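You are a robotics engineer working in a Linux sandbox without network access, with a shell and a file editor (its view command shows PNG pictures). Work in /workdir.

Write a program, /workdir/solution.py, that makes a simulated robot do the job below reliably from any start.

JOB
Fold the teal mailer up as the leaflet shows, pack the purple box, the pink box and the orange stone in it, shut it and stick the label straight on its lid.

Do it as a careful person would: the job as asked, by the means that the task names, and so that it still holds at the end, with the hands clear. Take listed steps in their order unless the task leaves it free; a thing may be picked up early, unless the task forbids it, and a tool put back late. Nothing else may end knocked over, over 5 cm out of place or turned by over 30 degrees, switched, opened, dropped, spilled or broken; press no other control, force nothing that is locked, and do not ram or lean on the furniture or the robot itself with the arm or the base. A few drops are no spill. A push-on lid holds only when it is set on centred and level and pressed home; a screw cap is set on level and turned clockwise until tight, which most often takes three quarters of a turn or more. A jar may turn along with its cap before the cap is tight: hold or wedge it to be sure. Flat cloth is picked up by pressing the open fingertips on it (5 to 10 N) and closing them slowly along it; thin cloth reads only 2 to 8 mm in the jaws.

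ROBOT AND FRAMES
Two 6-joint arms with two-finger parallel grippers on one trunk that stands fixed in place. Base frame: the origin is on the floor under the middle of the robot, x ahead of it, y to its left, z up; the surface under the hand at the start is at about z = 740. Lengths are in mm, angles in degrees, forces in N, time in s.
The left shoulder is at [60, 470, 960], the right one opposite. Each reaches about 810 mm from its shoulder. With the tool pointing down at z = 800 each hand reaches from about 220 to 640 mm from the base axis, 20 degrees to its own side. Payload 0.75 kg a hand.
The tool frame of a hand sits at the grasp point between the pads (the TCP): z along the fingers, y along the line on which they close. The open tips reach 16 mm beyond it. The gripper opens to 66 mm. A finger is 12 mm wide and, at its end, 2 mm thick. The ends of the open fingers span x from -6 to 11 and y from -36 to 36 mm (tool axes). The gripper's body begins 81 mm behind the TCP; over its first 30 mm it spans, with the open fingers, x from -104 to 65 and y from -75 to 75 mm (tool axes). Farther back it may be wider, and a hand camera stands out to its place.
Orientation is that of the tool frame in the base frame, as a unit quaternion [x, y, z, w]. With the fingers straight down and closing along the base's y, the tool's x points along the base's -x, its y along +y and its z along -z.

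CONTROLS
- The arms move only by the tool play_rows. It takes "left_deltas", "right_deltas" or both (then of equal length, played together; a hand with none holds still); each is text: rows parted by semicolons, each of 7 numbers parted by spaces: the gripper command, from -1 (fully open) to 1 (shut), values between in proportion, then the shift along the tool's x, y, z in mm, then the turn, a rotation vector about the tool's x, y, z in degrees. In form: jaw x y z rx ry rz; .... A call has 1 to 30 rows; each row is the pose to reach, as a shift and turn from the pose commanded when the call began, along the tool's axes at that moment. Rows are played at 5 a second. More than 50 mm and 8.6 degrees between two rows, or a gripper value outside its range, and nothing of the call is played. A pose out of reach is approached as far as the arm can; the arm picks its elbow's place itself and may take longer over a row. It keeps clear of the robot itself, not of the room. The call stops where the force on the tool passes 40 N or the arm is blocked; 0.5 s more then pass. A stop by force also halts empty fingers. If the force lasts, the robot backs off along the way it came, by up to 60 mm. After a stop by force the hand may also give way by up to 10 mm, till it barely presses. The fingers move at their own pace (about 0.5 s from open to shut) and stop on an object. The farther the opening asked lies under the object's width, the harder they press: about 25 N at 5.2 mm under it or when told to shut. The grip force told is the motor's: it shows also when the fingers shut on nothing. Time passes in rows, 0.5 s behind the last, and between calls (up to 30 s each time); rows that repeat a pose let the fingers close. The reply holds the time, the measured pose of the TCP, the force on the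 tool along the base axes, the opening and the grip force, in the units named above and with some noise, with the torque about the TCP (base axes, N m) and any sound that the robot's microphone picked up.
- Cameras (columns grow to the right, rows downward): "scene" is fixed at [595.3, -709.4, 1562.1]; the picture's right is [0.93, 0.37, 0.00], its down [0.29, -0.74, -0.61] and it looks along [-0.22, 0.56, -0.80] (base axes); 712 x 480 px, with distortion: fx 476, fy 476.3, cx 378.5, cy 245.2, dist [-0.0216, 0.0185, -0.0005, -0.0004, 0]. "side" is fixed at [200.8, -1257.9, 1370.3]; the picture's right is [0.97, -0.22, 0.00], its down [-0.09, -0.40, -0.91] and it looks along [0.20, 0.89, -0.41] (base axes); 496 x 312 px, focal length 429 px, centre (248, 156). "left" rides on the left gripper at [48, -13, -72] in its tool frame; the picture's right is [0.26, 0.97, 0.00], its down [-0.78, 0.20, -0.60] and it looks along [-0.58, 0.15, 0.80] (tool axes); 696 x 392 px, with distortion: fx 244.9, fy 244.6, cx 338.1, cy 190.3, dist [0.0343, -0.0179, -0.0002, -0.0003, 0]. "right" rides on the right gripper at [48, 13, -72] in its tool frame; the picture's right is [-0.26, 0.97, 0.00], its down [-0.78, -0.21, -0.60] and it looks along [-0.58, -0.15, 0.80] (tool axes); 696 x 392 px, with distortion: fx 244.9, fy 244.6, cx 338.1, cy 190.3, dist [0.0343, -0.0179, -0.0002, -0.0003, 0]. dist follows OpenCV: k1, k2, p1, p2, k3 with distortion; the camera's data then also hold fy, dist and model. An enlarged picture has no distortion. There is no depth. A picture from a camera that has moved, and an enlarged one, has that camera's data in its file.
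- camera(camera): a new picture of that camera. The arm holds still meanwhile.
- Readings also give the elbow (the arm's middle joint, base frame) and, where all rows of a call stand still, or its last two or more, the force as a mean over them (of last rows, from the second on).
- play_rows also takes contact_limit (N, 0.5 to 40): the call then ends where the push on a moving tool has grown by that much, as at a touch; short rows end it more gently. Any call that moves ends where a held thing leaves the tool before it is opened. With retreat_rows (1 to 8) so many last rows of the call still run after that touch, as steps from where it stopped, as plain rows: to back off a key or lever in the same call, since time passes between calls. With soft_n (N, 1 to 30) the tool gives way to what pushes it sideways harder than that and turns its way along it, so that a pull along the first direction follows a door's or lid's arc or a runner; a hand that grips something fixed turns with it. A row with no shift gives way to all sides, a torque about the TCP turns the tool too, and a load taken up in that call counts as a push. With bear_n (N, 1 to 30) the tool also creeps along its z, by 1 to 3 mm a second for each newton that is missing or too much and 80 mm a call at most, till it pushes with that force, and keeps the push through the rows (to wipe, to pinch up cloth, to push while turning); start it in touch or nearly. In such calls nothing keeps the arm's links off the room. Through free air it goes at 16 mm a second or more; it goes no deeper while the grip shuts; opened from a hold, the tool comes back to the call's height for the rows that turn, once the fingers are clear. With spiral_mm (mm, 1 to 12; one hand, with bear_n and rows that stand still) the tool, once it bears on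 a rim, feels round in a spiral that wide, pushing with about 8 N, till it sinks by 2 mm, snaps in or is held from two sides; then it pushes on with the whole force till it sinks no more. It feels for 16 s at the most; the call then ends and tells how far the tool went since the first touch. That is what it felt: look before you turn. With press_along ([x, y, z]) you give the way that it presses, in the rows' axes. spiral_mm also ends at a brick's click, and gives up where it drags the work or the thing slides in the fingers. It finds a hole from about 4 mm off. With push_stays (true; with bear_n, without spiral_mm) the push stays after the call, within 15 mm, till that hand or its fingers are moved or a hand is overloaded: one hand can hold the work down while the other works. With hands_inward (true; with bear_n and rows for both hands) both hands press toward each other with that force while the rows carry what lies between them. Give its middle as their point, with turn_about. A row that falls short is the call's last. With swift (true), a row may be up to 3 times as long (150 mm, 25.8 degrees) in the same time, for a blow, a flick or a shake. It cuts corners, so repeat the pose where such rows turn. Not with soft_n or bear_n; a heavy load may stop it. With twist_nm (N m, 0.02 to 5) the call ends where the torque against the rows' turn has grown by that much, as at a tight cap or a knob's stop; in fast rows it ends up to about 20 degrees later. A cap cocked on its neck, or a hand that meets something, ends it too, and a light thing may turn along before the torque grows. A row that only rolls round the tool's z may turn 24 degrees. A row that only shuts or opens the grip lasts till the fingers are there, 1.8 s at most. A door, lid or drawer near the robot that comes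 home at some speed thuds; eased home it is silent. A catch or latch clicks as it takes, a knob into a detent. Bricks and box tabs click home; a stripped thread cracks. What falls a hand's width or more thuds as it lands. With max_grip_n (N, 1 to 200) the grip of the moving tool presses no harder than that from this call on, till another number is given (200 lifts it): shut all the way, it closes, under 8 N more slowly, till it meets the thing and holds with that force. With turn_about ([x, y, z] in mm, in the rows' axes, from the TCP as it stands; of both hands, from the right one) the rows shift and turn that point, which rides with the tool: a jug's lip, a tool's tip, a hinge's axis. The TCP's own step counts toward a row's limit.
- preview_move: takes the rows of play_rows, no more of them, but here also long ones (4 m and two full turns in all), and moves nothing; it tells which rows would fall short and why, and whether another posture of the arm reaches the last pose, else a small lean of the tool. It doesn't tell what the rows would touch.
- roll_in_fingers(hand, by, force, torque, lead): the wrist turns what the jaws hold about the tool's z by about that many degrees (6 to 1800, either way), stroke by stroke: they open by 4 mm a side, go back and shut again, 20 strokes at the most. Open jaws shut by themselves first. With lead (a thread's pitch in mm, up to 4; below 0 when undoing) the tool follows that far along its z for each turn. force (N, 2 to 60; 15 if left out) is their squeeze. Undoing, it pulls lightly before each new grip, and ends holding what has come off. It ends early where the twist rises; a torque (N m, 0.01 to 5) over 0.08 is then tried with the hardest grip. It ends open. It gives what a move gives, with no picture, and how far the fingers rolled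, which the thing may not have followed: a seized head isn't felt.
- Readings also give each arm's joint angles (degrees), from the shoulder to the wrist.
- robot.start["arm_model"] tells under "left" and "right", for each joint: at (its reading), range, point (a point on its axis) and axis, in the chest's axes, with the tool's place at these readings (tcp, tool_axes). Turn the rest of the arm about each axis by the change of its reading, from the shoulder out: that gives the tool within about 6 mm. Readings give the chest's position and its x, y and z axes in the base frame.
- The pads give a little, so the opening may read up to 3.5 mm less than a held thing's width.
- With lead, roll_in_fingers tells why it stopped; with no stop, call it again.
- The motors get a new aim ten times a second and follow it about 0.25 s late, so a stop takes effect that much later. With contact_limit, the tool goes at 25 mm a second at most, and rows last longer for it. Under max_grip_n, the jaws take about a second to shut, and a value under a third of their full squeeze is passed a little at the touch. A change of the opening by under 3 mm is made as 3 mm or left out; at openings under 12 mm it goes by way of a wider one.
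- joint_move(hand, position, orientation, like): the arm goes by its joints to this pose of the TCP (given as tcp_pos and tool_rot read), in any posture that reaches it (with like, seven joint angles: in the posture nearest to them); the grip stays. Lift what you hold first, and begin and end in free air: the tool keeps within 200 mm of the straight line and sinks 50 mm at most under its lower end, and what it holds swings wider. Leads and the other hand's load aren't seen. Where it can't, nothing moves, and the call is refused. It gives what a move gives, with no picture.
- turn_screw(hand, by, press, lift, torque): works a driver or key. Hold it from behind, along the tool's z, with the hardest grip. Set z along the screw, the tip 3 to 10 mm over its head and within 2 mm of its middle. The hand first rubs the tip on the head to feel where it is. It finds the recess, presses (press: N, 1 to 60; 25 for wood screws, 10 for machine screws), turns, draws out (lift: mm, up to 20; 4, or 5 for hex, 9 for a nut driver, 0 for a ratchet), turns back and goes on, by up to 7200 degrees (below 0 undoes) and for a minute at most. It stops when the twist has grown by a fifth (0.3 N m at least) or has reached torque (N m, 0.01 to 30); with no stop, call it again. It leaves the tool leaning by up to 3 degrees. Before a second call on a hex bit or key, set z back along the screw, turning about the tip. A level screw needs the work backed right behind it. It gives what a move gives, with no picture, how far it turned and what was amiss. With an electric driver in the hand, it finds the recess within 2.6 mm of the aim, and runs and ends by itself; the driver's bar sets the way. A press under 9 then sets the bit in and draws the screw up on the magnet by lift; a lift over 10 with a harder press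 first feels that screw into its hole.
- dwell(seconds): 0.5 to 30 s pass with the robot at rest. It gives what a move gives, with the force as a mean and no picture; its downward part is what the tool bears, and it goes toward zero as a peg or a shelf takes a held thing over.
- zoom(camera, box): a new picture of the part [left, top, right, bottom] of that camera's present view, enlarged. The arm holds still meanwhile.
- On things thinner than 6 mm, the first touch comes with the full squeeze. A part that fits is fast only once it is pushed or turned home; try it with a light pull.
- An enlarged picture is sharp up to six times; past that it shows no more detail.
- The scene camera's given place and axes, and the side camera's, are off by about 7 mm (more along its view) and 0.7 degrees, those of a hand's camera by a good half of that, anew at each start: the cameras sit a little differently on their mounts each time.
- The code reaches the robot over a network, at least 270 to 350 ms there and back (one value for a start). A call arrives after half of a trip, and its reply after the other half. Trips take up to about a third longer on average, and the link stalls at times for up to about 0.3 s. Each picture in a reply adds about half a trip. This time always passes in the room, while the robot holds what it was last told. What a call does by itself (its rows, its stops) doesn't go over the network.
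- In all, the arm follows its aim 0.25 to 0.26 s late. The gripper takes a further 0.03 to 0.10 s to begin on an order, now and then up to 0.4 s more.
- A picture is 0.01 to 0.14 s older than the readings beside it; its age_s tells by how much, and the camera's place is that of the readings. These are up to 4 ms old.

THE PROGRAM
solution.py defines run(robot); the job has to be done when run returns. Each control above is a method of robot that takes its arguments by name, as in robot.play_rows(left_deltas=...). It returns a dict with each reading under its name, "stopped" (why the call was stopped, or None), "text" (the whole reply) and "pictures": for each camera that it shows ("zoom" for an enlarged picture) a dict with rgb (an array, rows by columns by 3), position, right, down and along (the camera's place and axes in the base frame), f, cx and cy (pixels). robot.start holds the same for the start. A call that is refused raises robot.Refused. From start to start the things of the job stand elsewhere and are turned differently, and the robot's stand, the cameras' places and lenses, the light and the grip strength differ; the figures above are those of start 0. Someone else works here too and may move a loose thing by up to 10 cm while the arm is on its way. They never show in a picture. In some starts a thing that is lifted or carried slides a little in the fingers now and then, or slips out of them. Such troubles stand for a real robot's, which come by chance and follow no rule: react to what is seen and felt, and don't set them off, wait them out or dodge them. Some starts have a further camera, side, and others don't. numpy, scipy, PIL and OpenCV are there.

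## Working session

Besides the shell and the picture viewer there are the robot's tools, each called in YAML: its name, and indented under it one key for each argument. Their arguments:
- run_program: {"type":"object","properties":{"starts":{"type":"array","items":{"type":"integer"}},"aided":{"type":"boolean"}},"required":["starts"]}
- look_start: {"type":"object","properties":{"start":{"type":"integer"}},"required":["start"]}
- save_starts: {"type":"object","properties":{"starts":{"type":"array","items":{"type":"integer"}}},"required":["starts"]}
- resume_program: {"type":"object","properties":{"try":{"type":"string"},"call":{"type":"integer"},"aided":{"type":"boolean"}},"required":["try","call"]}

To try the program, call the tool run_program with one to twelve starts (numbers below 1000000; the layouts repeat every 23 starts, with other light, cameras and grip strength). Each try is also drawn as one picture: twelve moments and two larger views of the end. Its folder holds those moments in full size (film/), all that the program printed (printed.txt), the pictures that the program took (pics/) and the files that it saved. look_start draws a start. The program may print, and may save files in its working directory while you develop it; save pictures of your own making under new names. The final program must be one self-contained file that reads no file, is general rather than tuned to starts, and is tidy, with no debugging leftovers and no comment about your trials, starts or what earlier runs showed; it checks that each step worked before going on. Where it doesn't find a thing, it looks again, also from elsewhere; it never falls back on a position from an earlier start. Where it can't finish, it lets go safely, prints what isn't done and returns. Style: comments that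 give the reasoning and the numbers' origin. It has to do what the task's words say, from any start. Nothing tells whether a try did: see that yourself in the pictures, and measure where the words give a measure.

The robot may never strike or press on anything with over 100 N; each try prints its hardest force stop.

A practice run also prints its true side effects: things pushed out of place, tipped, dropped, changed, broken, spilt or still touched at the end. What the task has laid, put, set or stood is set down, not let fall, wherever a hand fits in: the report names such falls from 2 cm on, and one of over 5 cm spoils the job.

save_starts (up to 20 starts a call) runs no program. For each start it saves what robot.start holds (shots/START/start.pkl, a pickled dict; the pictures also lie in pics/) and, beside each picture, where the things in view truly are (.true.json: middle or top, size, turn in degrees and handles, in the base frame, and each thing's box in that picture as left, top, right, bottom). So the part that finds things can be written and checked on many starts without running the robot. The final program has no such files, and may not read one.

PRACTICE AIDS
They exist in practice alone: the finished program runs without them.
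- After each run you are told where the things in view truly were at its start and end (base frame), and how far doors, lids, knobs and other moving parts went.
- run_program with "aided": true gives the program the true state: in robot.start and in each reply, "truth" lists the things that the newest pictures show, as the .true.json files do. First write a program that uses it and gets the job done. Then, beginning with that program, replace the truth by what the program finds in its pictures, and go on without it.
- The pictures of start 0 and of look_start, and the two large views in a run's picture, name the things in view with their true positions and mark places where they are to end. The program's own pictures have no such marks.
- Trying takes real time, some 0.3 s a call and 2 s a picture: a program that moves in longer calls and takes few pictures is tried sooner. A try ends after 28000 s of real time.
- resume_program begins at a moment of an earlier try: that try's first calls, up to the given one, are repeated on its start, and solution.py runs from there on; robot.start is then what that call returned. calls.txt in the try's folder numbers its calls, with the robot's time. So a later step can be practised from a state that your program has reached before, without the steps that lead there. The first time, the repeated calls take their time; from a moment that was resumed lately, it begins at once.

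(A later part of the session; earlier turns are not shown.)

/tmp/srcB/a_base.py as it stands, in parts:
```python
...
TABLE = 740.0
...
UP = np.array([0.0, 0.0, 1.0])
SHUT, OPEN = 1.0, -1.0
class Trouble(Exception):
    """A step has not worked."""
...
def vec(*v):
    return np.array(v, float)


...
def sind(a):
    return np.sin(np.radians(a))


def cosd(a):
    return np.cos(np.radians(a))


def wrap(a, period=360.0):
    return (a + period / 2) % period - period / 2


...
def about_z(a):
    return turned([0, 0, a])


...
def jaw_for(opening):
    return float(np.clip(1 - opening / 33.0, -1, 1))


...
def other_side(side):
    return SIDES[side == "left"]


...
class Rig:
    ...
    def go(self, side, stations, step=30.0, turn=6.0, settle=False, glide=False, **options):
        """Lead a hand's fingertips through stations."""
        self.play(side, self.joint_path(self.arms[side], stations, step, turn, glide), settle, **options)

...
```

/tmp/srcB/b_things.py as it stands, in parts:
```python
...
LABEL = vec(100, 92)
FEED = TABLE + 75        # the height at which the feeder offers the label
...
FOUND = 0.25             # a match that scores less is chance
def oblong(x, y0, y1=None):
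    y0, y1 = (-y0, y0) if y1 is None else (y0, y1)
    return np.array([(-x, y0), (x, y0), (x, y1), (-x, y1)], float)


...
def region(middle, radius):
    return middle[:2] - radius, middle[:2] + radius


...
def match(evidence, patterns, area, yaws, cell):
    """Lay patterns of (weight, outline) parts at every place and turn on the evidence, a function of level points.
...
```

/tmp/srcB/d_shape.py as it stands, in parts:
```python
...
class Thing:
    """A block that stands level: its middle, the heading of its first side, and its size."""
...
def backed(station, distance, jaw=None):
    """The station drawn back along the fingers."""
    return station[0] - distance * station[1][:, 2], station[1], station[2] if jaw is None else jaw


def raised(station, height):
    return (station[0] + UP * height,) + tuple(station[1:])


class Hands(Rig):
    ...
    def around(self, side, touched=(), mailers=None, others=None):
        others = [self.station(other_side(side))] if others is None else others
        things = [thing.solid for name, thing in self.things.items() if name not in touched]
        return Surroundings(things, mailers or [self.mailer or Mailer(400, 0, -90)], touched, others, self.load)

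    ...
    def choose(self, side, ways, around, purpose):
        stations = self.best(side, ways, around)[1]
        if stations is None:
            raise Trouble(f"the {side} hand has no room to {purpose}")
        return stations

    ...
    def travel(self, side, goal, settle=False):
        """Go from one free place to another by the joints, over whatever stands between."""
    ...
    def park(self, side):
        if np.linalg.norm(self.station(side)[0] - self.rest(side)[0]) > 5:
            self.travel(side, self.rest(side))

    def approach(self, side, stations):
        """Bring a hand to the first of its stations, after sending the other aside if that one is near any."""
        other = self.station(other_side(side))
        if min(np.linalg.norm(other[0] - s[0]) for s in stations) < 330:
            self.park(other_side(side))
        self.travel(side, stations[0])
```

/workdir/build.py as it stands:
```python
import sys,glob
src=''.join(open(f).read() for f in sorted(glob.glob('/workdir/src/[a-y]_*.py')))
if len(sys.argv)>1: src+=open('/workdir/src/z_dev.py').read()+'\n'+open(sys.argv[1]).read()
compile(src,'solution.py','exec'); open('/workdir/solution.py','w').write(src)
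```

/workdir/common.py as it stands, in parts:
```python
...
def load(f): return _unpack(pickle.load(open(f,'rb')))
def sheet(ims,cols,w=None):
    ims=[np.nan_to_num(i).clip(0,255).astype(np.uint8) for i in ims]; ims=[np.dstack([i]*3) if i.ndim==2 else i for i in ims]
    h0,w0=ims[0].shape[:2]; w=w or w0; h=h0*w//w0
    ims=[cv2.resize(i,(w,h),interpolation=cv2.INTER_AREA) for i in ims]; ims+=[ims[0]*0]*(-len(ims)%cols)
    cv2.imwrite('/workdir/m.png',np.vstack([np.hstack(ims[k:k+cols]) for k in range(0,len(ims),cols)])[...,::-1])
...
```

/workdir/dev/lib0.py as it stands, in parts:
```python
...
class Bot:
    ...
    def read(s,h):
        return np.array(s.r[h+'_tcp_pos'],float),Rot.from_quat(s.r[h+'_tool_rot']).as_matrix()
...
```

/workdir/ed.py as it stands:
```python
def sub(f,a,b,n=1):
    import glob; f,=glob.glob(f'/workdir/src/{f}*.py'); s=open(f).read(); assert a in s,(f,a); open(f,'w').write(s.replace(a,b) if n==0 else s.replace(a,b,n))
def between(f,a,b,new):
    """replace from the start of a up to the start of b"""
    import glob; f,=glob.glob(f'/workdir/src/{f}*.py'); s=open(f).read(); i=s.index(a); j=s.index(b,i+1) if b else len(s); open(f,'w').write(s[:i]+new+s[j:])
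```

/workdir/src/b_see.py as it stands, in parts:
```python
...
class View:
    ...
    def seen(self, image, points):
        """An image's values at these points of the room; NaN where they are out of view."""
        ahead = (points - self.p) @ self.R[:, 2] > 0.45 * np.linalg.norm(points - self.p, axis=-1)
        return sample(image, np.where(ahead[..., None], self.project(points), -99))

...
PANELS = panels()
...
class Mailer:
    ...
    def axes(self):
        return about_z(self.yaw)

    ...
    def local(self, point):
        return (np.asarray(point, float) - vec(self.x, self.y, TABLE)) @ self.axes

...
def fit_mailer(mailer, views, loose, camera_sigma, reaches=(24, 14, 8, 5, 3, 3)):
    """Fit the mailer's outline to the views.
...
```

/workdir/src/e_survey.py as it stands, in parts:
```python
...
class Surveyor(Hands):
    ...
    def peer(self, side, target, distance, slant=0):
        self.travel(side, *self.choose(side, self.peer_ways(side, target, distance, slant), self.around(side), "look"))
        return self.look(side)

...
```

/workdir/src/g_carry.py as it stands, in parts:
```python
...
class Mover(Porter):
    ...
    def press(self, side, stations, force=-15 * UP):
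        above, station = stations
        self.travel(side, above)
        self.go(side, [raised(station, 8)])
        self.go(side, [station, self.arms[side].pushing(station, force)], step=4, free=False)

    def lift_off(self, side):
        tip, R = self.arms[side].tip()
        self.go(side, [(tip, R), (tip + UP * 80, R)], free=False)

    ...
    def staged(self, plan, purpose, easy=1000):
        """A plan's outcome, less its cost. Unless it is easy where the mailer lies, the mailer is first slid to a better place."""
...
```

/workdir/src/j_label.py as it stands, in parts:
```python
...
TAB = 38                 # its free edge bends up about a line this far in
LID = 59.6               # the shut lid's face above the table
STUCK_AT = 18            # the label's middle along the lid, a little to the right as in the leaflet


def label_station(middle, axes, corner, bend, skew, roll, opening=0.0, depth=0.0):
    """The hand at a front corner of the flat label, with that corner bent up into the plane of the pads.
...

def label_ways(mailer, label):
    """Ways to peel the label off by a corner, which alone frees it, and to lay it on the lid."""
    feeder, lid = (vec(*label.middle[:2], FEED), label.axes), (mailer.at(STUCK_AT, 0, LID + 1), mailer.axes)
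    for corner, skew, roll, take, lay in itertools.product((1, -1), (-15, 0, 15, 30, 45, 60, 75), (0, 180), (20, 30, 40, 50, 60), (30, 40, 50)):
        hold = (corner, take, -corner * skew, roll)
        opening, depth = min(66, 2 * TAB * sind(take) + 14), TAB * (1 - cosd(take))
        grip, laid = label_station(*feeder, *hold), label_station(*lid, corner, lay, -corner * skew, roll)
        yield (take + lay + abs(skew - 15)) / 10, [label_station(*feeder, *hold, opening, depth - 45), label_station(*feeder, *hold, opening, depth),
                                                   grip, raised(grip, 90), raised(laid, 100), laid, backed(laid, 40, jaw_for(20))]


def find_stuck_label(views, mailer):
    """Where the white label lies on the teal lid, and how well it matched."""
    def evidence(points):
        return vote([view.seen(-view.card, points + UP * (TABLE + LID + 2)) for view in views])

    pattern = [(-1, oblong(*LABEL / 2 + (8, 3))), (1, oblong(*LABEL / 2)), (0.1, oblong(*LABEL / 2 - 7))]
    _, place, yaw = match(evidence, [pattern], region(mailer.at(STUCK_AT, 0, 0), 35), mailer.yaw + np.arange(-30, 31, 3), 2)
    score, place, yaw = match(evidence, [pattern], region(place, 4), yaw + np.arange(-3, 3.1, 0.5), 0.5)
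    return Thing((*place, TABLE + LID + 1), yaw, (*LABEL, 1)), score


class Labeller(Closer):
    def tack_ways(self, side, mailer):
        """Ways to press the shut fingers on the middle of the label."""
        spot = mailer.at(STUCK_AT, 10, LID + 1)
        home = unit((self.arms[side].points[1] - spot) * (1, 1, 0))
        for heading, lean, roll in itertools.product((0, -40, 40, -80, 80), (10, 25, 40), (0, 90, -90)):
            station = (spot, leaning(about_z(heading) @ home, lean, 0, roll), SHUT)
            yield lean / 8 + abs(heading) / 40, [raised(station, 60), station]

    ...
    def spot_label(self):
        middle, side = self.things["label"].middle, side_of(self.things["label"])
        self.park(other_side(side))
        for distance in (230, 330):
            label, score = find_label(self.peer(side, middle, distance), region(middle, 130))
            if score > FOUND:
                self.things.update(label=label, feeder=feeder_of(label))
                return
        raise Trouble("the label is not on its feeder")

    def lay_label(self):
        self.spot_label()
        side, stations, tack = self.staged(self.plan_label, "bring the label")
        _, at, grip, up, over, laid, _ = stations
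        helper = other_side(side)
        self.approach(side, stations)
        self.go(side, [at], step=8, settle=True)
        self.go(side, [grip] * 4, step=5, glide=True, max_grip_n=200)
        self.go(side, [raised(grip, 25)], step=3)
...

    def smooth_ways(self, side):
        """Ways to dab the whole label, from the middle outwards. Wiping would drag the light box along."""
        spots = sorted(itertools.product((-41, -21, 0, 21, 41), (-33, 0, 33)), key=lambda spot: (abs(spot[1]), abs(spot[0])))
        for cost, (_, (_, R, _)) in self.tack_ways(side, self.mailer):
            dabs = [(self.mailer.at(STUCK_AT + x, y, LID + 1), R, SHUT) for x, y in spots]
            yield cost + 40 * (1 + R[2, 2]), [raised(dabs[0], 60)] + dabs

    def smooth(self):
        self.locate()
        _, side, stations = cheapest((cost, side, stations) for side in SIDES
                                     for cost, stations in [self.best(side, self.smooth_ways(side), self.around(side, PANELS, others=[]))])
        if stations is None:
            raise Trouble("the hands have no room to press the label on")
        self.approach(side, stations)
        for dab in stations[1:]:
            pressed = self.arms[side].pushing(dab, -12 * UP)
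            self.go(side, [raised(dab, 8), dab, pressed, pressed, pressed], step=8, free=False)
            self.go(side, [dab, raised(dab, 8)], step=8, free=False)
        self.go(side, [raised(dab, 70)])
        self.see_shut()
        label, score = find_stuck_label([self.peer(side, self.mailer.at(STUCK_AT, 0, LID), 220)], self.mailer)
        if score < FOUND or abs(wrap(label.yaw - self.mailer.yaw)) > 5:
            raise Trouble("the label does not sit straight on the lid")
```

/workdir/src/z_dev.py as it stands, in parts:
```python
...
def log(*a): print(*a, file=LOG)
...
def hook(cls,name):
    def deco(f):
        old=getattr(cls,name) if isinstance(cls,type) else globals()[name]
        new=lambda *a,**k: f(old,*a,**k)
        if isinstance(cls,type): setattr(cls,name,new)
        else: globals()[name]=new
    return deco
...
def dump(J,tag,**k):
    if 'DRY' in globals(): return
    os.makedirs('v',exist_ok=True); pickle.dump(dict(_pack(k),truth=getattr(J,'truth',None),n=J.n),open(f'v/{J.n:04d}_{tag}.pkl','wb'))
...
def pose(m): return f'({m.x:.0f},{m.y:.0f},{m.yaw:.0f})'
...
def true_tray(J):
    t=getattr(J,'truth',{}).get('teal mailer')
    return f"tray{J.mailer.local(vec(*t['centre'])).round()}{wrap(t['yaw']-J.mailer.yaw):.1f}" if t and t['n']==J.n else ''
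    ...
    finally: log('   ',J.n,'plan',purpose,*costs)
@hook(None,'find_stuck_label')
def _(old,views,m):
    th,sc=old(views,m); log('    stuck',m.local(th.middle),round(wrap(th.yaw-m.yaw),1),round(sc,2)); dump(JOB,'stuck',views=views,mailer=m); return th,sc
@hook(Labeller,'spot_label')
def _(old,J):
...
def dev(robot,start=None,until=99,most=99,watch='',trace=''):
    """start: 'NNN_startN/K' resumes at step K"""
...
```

View /workdir/m.png

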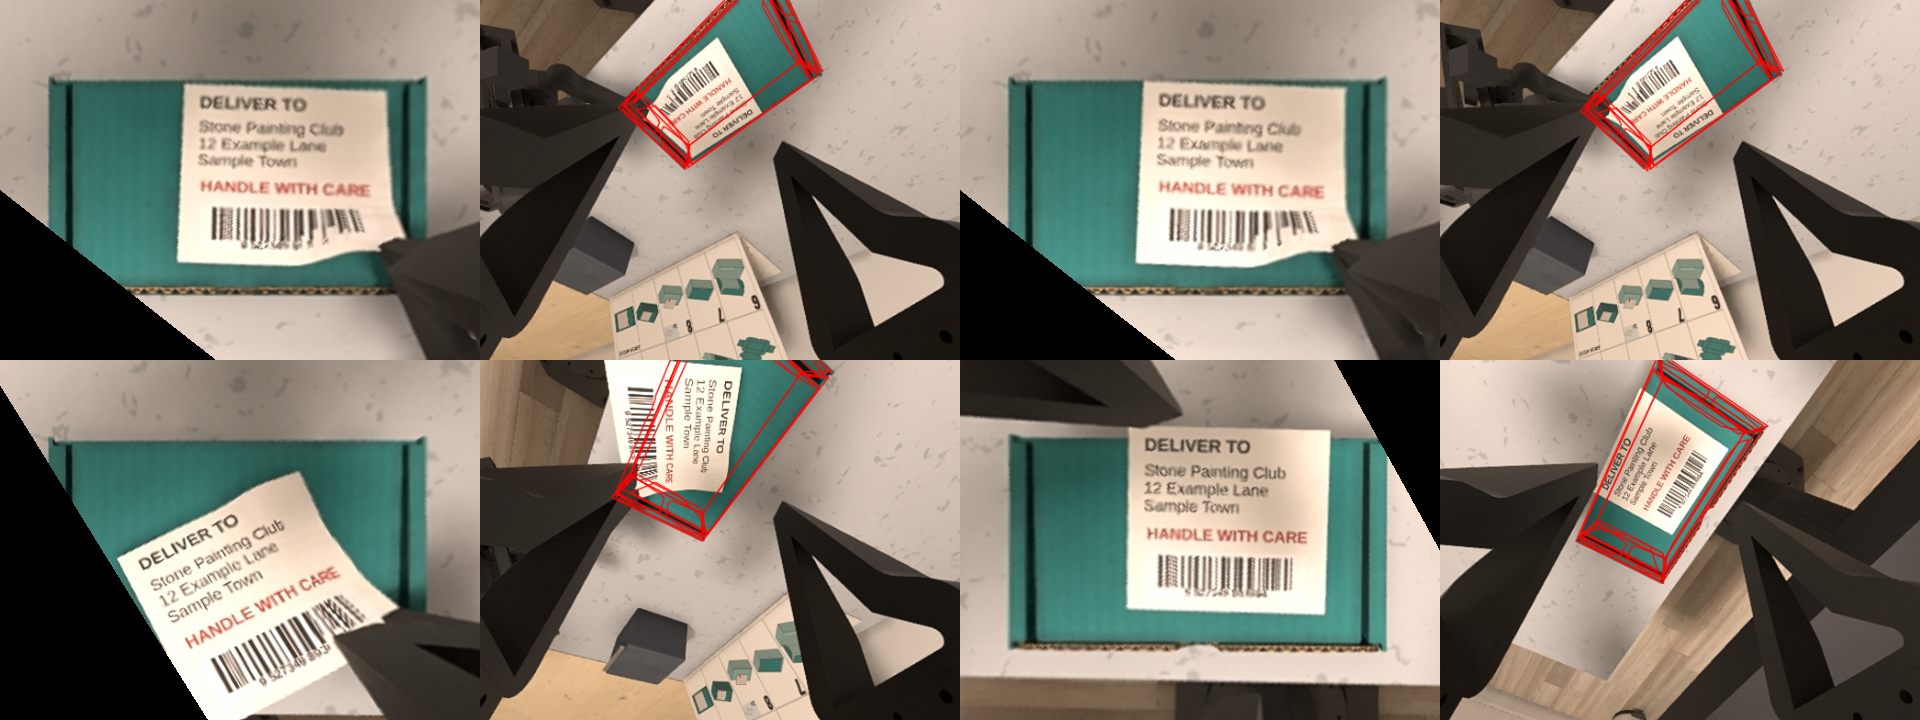

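```bash
cd /workdir && cat > /tmp/e.py <<'E'
from ed import *
sub('j_','''STUCK_AT = 18            # the label's middle along the lid, a little to the right as in the leaflet
''','''STUCK = vec(18, 1.5, LID + 2)        # the label's middle: midway across the lid, and a little to the right as in the leaflet
''')
between('j_','def label_ways','class Labeller','''def label_ways(mailer, label):
    """Ways to peel the label off by a corner, which alone frees it, and to rest it on the lid.

    With the pinched corner some 30 mm up, the rest lies flat but does not stick yet."""
    feeder = vec(*label.middle[:2], FEED), label.axes
    for corner, skew, roll, take, lay in itertools.product((1, -1), (-15, 0, 15, 30, 45, 60, 75), (0, 180), (20, 30, 40, 50, 60), (30, 40, 50)):
        hold = (corner, take, -corner * skew, roll)
        opening, depth = min(66, 2 * TAB * sind(take) + 14), TAB * (1 - cosd(take))
        grip = label_station(*feeder, *hold)
        laid = (mailer.at(*STUCK + (corner * 41, -38, 12 + 0.4 * lay)), label_station(0, mailer.axes, corner, lay, -corner * skew, roll)[1], SHUT)
        yield (take + lay + abs(skew - 15)) / 10, [label_station(*feeder, *hold, opening, depth - 45), label_station(*feeder, *hold, opening, depth),
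                                                   grip, raised(grip, 90), raised(laid, 90), laid, backed(laid, 40, jaw_for(20))]


def find_stuck_label(view, mailer, pinch):
    """Where the white label lies on the teal lid, and how well it matched. Round the pinch it is bent up, so that part is left out."""
    def evidence(points):
        return np.nan_to_num(view.seen(-view.card, points + UP * (TABLE + STUCK[2]))) * (np.linalg.norm((points - pinch)[..., :2], axis=-1) > 45)

    pattern = [(-1, oblong(*LABEL / 2 + (8, 3))), (1, oblong(*LABEL / 2)), (0.1, oblong(*LABEL / 2 - 7))]
    _, place, yaw = match(evidence, [pattern], region(mailer.at(*STUCK), 40), mailer.yaw + np.arange(-36, 37, 3), 2)
    score, place, yaw = match(evidence, [pattern], region(place, 4), yaw + np.arange(-3, 3.1, 0.5), 0.5)
    return Thing((*place, TABLE + STUCK[2]), yaw, (*LABEL, 1)), score


''')
sub('j_','spot = mailer.at(STUCK_AT, 10, LID + 1)','spot = mailer.at(*STUCK + (0, 10, -1))')
between('j_','    def lay_label','    def smooth_ways','''    def see_label(self, side, holder):
        """The label's middle, how far that is off its place along the mailer's axes, and the turn that would set it straight.

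        Lid and label are measured in one picture, so that the camera's errors cancel."""
        view = self.peer(side, self.mailer.at(0, 0, LID), 290)
        self.mailer = fit_mailer(self.mailer, [view], {"x": 6, "y": 6, "yaw": 1.5}, (0.1, 0.02))[0]
        label, score = find_stuck_label(view, self.mailer, self.arms[holder].tip()[0])
        if score < FOUND:
            raise Trouble("the label is not on the lid")
        return label.middle, self.mailer.local(label.middle) - STUCK, wrap(self.mailer.yaw - label.yaw)

    def lay_label(self):
        self.spot_label()
        side, stations, _ = self.staged(self.plan_label, "bring the label")
        _, at, grip, up, over, laid, _ = stations
        helper = other_side(side)
        self.approach(side, stations)
        self.go(side, [at], step=8, settle=True)
        self.go(side, [grip] * 4, step=5, glide=True, max_grip_n=200)
        self.go(side, [raised(grip, 25)], step=3)
        self.go(side, [up], step=8)
        self.travel(side, over)
        self.go(side, [raised(laid, 40)], step=15)
        for tries_left in range(5, -1, -1):
            self.go(side, [laid], step=4, turn=3, settle=True)
            middle, off, turn = self.see_label(helper, side)
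            if not tries_left or (abs(off[0]) < 5 and abs(off[1]) < 1.5 and abs(turn) < 1.3):
                break
            tip, R = self.arms[side].tip()
            tip = self.mailer.at(*STUCK) + about_z(turn) @ (tip - middle)
            laid = (vec(*tip[:2], laid[0][2]), about_z(turn) @ R, SHUT)
        self.press(helper, self.choose(helper, self.tack_ways(helper, self.mailer), self.around(helper, PANELS), "tack the label"))
        self.go(side, [backed(laid, 0, jaw_for(10))] * 3)
        self.go(side, [backed(laid, 40, jaw_for(10))], step=3)
        self.lift_off(helper)
        self.park(side)
        del self.things["label"]

''')
sub('j_','self.mailer.at(STUCK_AT + x, y, LID + 1)','self.mailer.at(*STUCK + (x, y, -1))')
between('j_','        label, score = find_stuck_label([self.peer(side, self.mailer.at(STUCK_AT','            raise Trouble("the label does not sit','''        self.park(other_side(side))
        _, off, turn = self.see_label(side, other_side(side))
        if abs(turn) > 5 or abs(off[1]) > 7:
''')
between('z_',"@hook(None,'find_stuck_label')","@hook(Labeller,'spot_label')","""@hook(None,'find_stuck_label')
def _(old,view,m,pinch):
    th,sc=old(view,m,pinch); t=getattr(JOB,'truth',{}).get('label'); log('   ',JOB.n,'stuck',m.local(th.middle),round(wrap(th.yaw-m.yaw),1),round(sc,2),pose(m),true_tray(JOB),t and (m.local(vec(*t['centre'])).round(),round(wrap(t['yaw']-m.yaw),1))); dump(JOB,'stuck',views=[view],mailer=m,pinch=pinch); return th,sc
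""")
E
PYTHONPATH=. python3 /tmp/e.py; grep -n STUCK_AT src/*.py; cat > x.py <<'E'
def run(robot): dev(robot,'116_start0/20',most=2,watch='lay_label')
E
python3 build.py x.py
```

```text
(no output)
```

resume_program:
  try: "116_start0"
  call: 504
  aided: true

```text
start 0: the program ran to its end; ended at 1541 s after 79 calls; force stops 0; side effects: none; picture: runs/119_start0/film.png
truly, at the start (base frame, mm): teal mailer middle [381.0, 49.0, 741.0], turned -98.0 degrees; purple box middle [580.0, 199.0, 748.0], turned 20.0 degrees; teal mailer inside top [385.0, 48.0, 743.0], turned -98.0 degrees; pink box middle [355.0, -234.0, 748.0], turned 34.0 degrees; orange stone middle [581.0, -182.0, 749.0], turned 150.0 degrees; label middle [453.0, -355.0, 815.0], turned -90.0 degrees; teal mailer front wall middle [301.0, 59.0, 741.0], turned to -0.0 degrees (shut 90.0, open 0.0); teal mailer left front ear middle [316.0, 171.0, 741.0], turned to -0.0 degrees (shut 90.0, open 0.0); teal mailer left outer wall middle [397.0, 170.0, 741.0], turned to -0.0 degrees (shut 90.0, open 0.0); teal mailer back wall middle [462.0, 38.0, 741.0], turned to -0.0 degrees (shut 90.0, open 0.0); teal mailer right front ear middle [287.0, -53.0, 741.0], turned to -0.0 degrees (shut 90.0, open 0.0); teal mailer right outer wall middle [365.0, -73.0, 741.0], turned to -0.0 degrees (shut 90.0, open 0.0); teal mailer left wall top middle [401.0, 202.0, 741.0], turned to 0.0 degrees (shut 90.0, open 0.0); teal mailer left back ear middle [475.0, 150.0, 741.0], turned to 0.0 degrees (shut 90.0, open 0.0); teal mailer right inner wall middle [357.0, -136.0, 741.0], turned to 0.0 degrees (shut 90.0, open 0.0); teal mailer right wall top middle [361.0, -105.0, 741.0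], turned to 0.0 degrees (shut 90.0, open 0.0)
truly, at the end (base frame, mm): teal mailer middle [385.0, 38.0, 741.0], turned -90.0 degrees; teal mailer inside top [389.0, 38.0, 743.0], turned -90.0 degrees; label middle [382.0, 21.0, 799.0], turned -90.0 degrees; label feeder middle [488.0, -356.0, 777.0], turned -88.0 degrees; teal mailer left wall top middle [385.0, 128.0, 799.0], turned to 91.0 degrees (shut 90.0, open 0.0); teal mailer left front ear middle [355.0, 128.0, 769.0], turned to 89.4 degrees (shut 90.0, open 0.0); teal mailer left outer wall middle [385.0, 131.0, 771.0], turned to 89.5 degrees (shut 90.0, open 0.0); teal mailer left inner wall middle [385.0, 124.0, 771.0], turned to 88.3 degrees (shut 90.0, open 0.0); teal mailer right wall top middle [386.0, -53.0, 800.0], turned to 89.9 degrees (shut 90.0, open 0.0); teal mailer right outer wall middle [386.0, -56.0, 771.0], turned to 89.5 degrees (shut 90.0, open 0.0); teal mailer right inner wall middle [386.0, -49.0, 771.0], turned to 89.4 degrees (shut 90.0, open 0.0); teal mailer right lid wing middle [387.0, -44.0, 776.0], turned to 89.9 degrees (shut 90.0, open 0.0); teal mailer lid middle [386.0, 38.0, 797.0], turned to 91.5 degrees (shut 90.0, open 0.0); teal mailer front wall middle [332.0, 37.0, 770.0], turned to 89.3 degrees (shut 90.0, open 0.0); teal mailer tuck flap middle [335.0, 37.0, 769.0], turned to 88.0 degrees (shut 90.0, open 0.0)
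truly, parts that move: teal mailer front wall turns from 90 (shut) to 0 (open) degrees: -0 at the start, -0 to 89.3 on the way, 89.3 at the end; teal mailer left front ear turns from 90 (shut) to 0 (open) degrees: -0 at the start, -0 to 89.4 on the way, 89.4 at the end; teal mailer left outer wall turns from 90 (shut) to 0 (open) degrees: -0 at the start, -0 to 89.5 on the way, 89.5 at the end; teal mailer back wall turns from 90 (shut) to 0 (open) degrees: -0 at the start, -0 to 91.3 on the way, 91.1 at the end; teal mailer right front ear turns from 90 (shut) to 0 (open) degrees: -0 at the start, -0 to -0 on the way, -0 at the end; teal mailer right outer wall turns from 90 (shut) to 0 (open) degrees: -0 at the start, -0 to 89.5 on the way, 89.5 at the end; teal mailer left wall top turns from 90 (shut) to 0 (open) degrees: 0 at the start, 0 to 91 on the way, 91 at the end; teal mailer left back ear turns from 90 (shut) to 0 (open) degrees: 0 at the start, 0 to 0 on the way, 0 at the end
```

```bash
cd /workdir && ./L 4 450
```

```text
/workdir/runs/119_start0
STEP 20 @504 laying the label on the lid t=1331 cpu=0
    507 label [ 1. -1.  0.] (array([ -3.4, -10.7,  -3. ]), np.float64(-1.0))
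    507 plan bring the label 22r
    509 lay_label6 r A [357.7  76.1 101.8] B [357.4  25.7  59.7] lag [-0.3 -0.9  0. ] F [ 1. -2.  1.] o 65.7 0.0
         tray[-7. -3.  1.]0.4 fr89 ba91 li91 fl88 feL89 oL90 tL91 wL89 oR90 tR90 iR89 wR90
    511 lay_label7 r A [357.9  39.8  88. ] B [357.9  39.8  88. ] lag [ 0.2 -4.1 -3.8] F [-3.  3. -2.] o 0.0 24.7
         tray[-7. -3.  1.]0.4 fr89 ba91 li91 fl88 feL89 oL90 tL91 wL89 oR90 tR90 iR89 wR90
    513 lay_label8 r A [358.4  43.7 117.5] B [358.4  43.7 117.5] lag [ 0.8 -0.2  0.7] F [ 0.  0. -2.] o 0.0 25.0
         tray[-7. -3.  1.]0.4 fr89 ba91 li91 fl88 feL89 oL90 tL91 wL89 oR90 tR90 iR89 wR90
    515 lay_label9 r A [357.8  43.8 183. ] B [357.8  43.8 183. ] lag [ 0.  -0.2  1.2] F [-0. -0. -3.] o 0.0 25.2
         tray[-7. -3.  1.]0.4 ba91 li91 fl88 feL89 oL90 tL91 iL88 wL89 oR90 tR90 iR89 wR90
    518 lay_label11 r A [-24.3 -38.6 131.2] B [-24.3 -38.6 131.2] lag [-1.2 -2.1  1.6] F [-1. -0.  2.] o 0.0 25.1
         tray[-7. -3.  1.]0.4 fr89 ba91 li91 fl88 feL89 oL90 tL91 iL88 wL89 oR90 tR90 iR89 wR90
    521 lay_label13 r A [-23.5 -35.7  90. ] B [-23.5 -35.7  90. ] lag [-0.5  0.8  0.4] F [ 7. -2.  1.] o 0.0 25.1
         tray[-7. -3.  1.]0.4 fr89 ba91 li91 fl88 feL89 oL90 tL91 iL88 wL89 oR90 tR90 iR89 wR90
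    524 stuck [ 9.  -0.1 61.6] 5.0 0.57 (384,33,-90) tray[-6.  0.  1.]0.4 (array([ 3.,  1., 79.]), np.float64(4.4))
    525 lay_label13 r A [-17.  -27.8  89.8] B [-17.  -27.8  89.8] lag [-0.4  0.2  0.2] F [ 7. -2.  0.] o 0.0 25.3
         tray[-6.  0.  1.]0.4 fr89 ba91 li91 oL90 tL91 iL88 wL89 oR90 tR90 iR89 wR90
    528 stuck [17.5  2.  61.6] 0.5 0.56 (384,33,-91) tray[-6.  0.  1.]0.5 (array([11.,  1., 79.]), np.float64(-0.5))
    532 lay_label21 r A [-15.7 -28.9  85.1] B [-15.1 -22.5  92.7] lag [ 0.6  2.5 -0.7] F [ 3. -0.  1.] o 9.9 0.0
         tray[-6.  0.  1.]0.5 fr89 ba91 li91 fl88 oL90 tL91 iL88 oR90 tR90 iR89 wR90
    534 lay_label22 r A [-19.3 -60.9 111.4] B [-18.8 -54.6 119.1] lag [-0.4  1.1  0.1] F [-9.  3. -2.] o 9.9 0.1
         tray[-6.  0.  1.]0.5 fr89 ba91 li91 fl88 feL89 oL90 tL91 iL88 oR90 tR90 iR89 wR90
STEP 21 @538 pressing the label on t=1410 cpu=3
    542 loc (386,32,-90) d3 e(2.2,-7.2,-0.4) 590:0.77 li96/91 feL83/89
    579 loc (387,30,-90) d2 e(1.9,-7.5,-0.4) 587:0.75 607:0.77 li100/92 feL83/89
    582 stuck [16.  -1.  61.6] 0.0 0.86 (384,32,-91) tray[-6.  1.  1.]0.5 (array([11., -2., 59.]), np.float64(0.5))
END 22 @582
```

View /workdir/runs/119_start0/film.png

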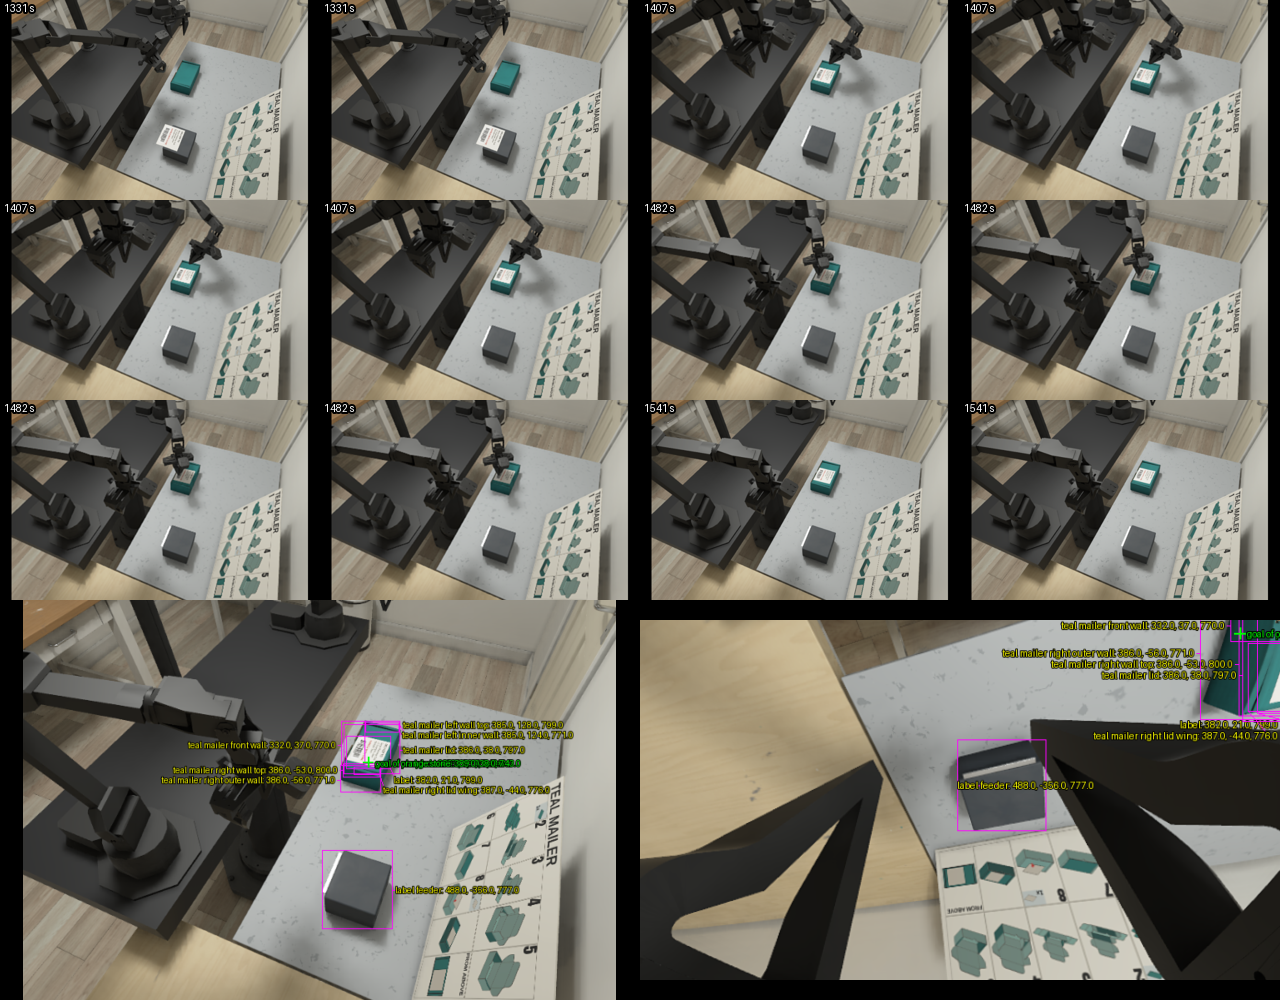

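```bash
cd /workdir && cat > /tmp/t.py <<'E'
exec(open('/workdir/common.py').read())
ims=[]
for f in sorted(glob.glob('/workdir/runs/119_start0/v/*stuck*')):
    d=load(f); v=d['views'][0]; m=d['mailer']
    g=np.stack(np.meshgrid(np.arange(-120,120,.5),np.arange(90,-90,-.5),[LID+2]),-1)[:,:,0]
    P=g@m.axes.T+vec(m.x,m.y,TABLE)
    ims.append(v.seen(v.rgb,P)); print(d['truth']['label'])
sheet(ims,3,480)
E
python3 /tmp/t.py
```

```text
{'name': 'label', 'centre': [385.0, 30.0, 819.0], 'size': [100.0, 92.0, 0.0], 'yaw': -86.0, 'tilt': 15, 'foot_top_z': [801.0, 837.0], 'n': 524}
{'name': 'label', 'centre': [385.0, 22.0, 819.0], 'size': [100.0, 92.0, 0.0], 'yaw': -91.0, 'tilt': 17, 'foot_top_z': [801.0, 838.0], 'n': 528}
{'name': 'label', 'centre': [382.0, 21.0, 799.0], 'size': [100.0, 92.0, 0.0], 'yaw': -90.0, 'tilt': 3, 'foot_top_z': [796.0, 801.0], 'n': 582}
```

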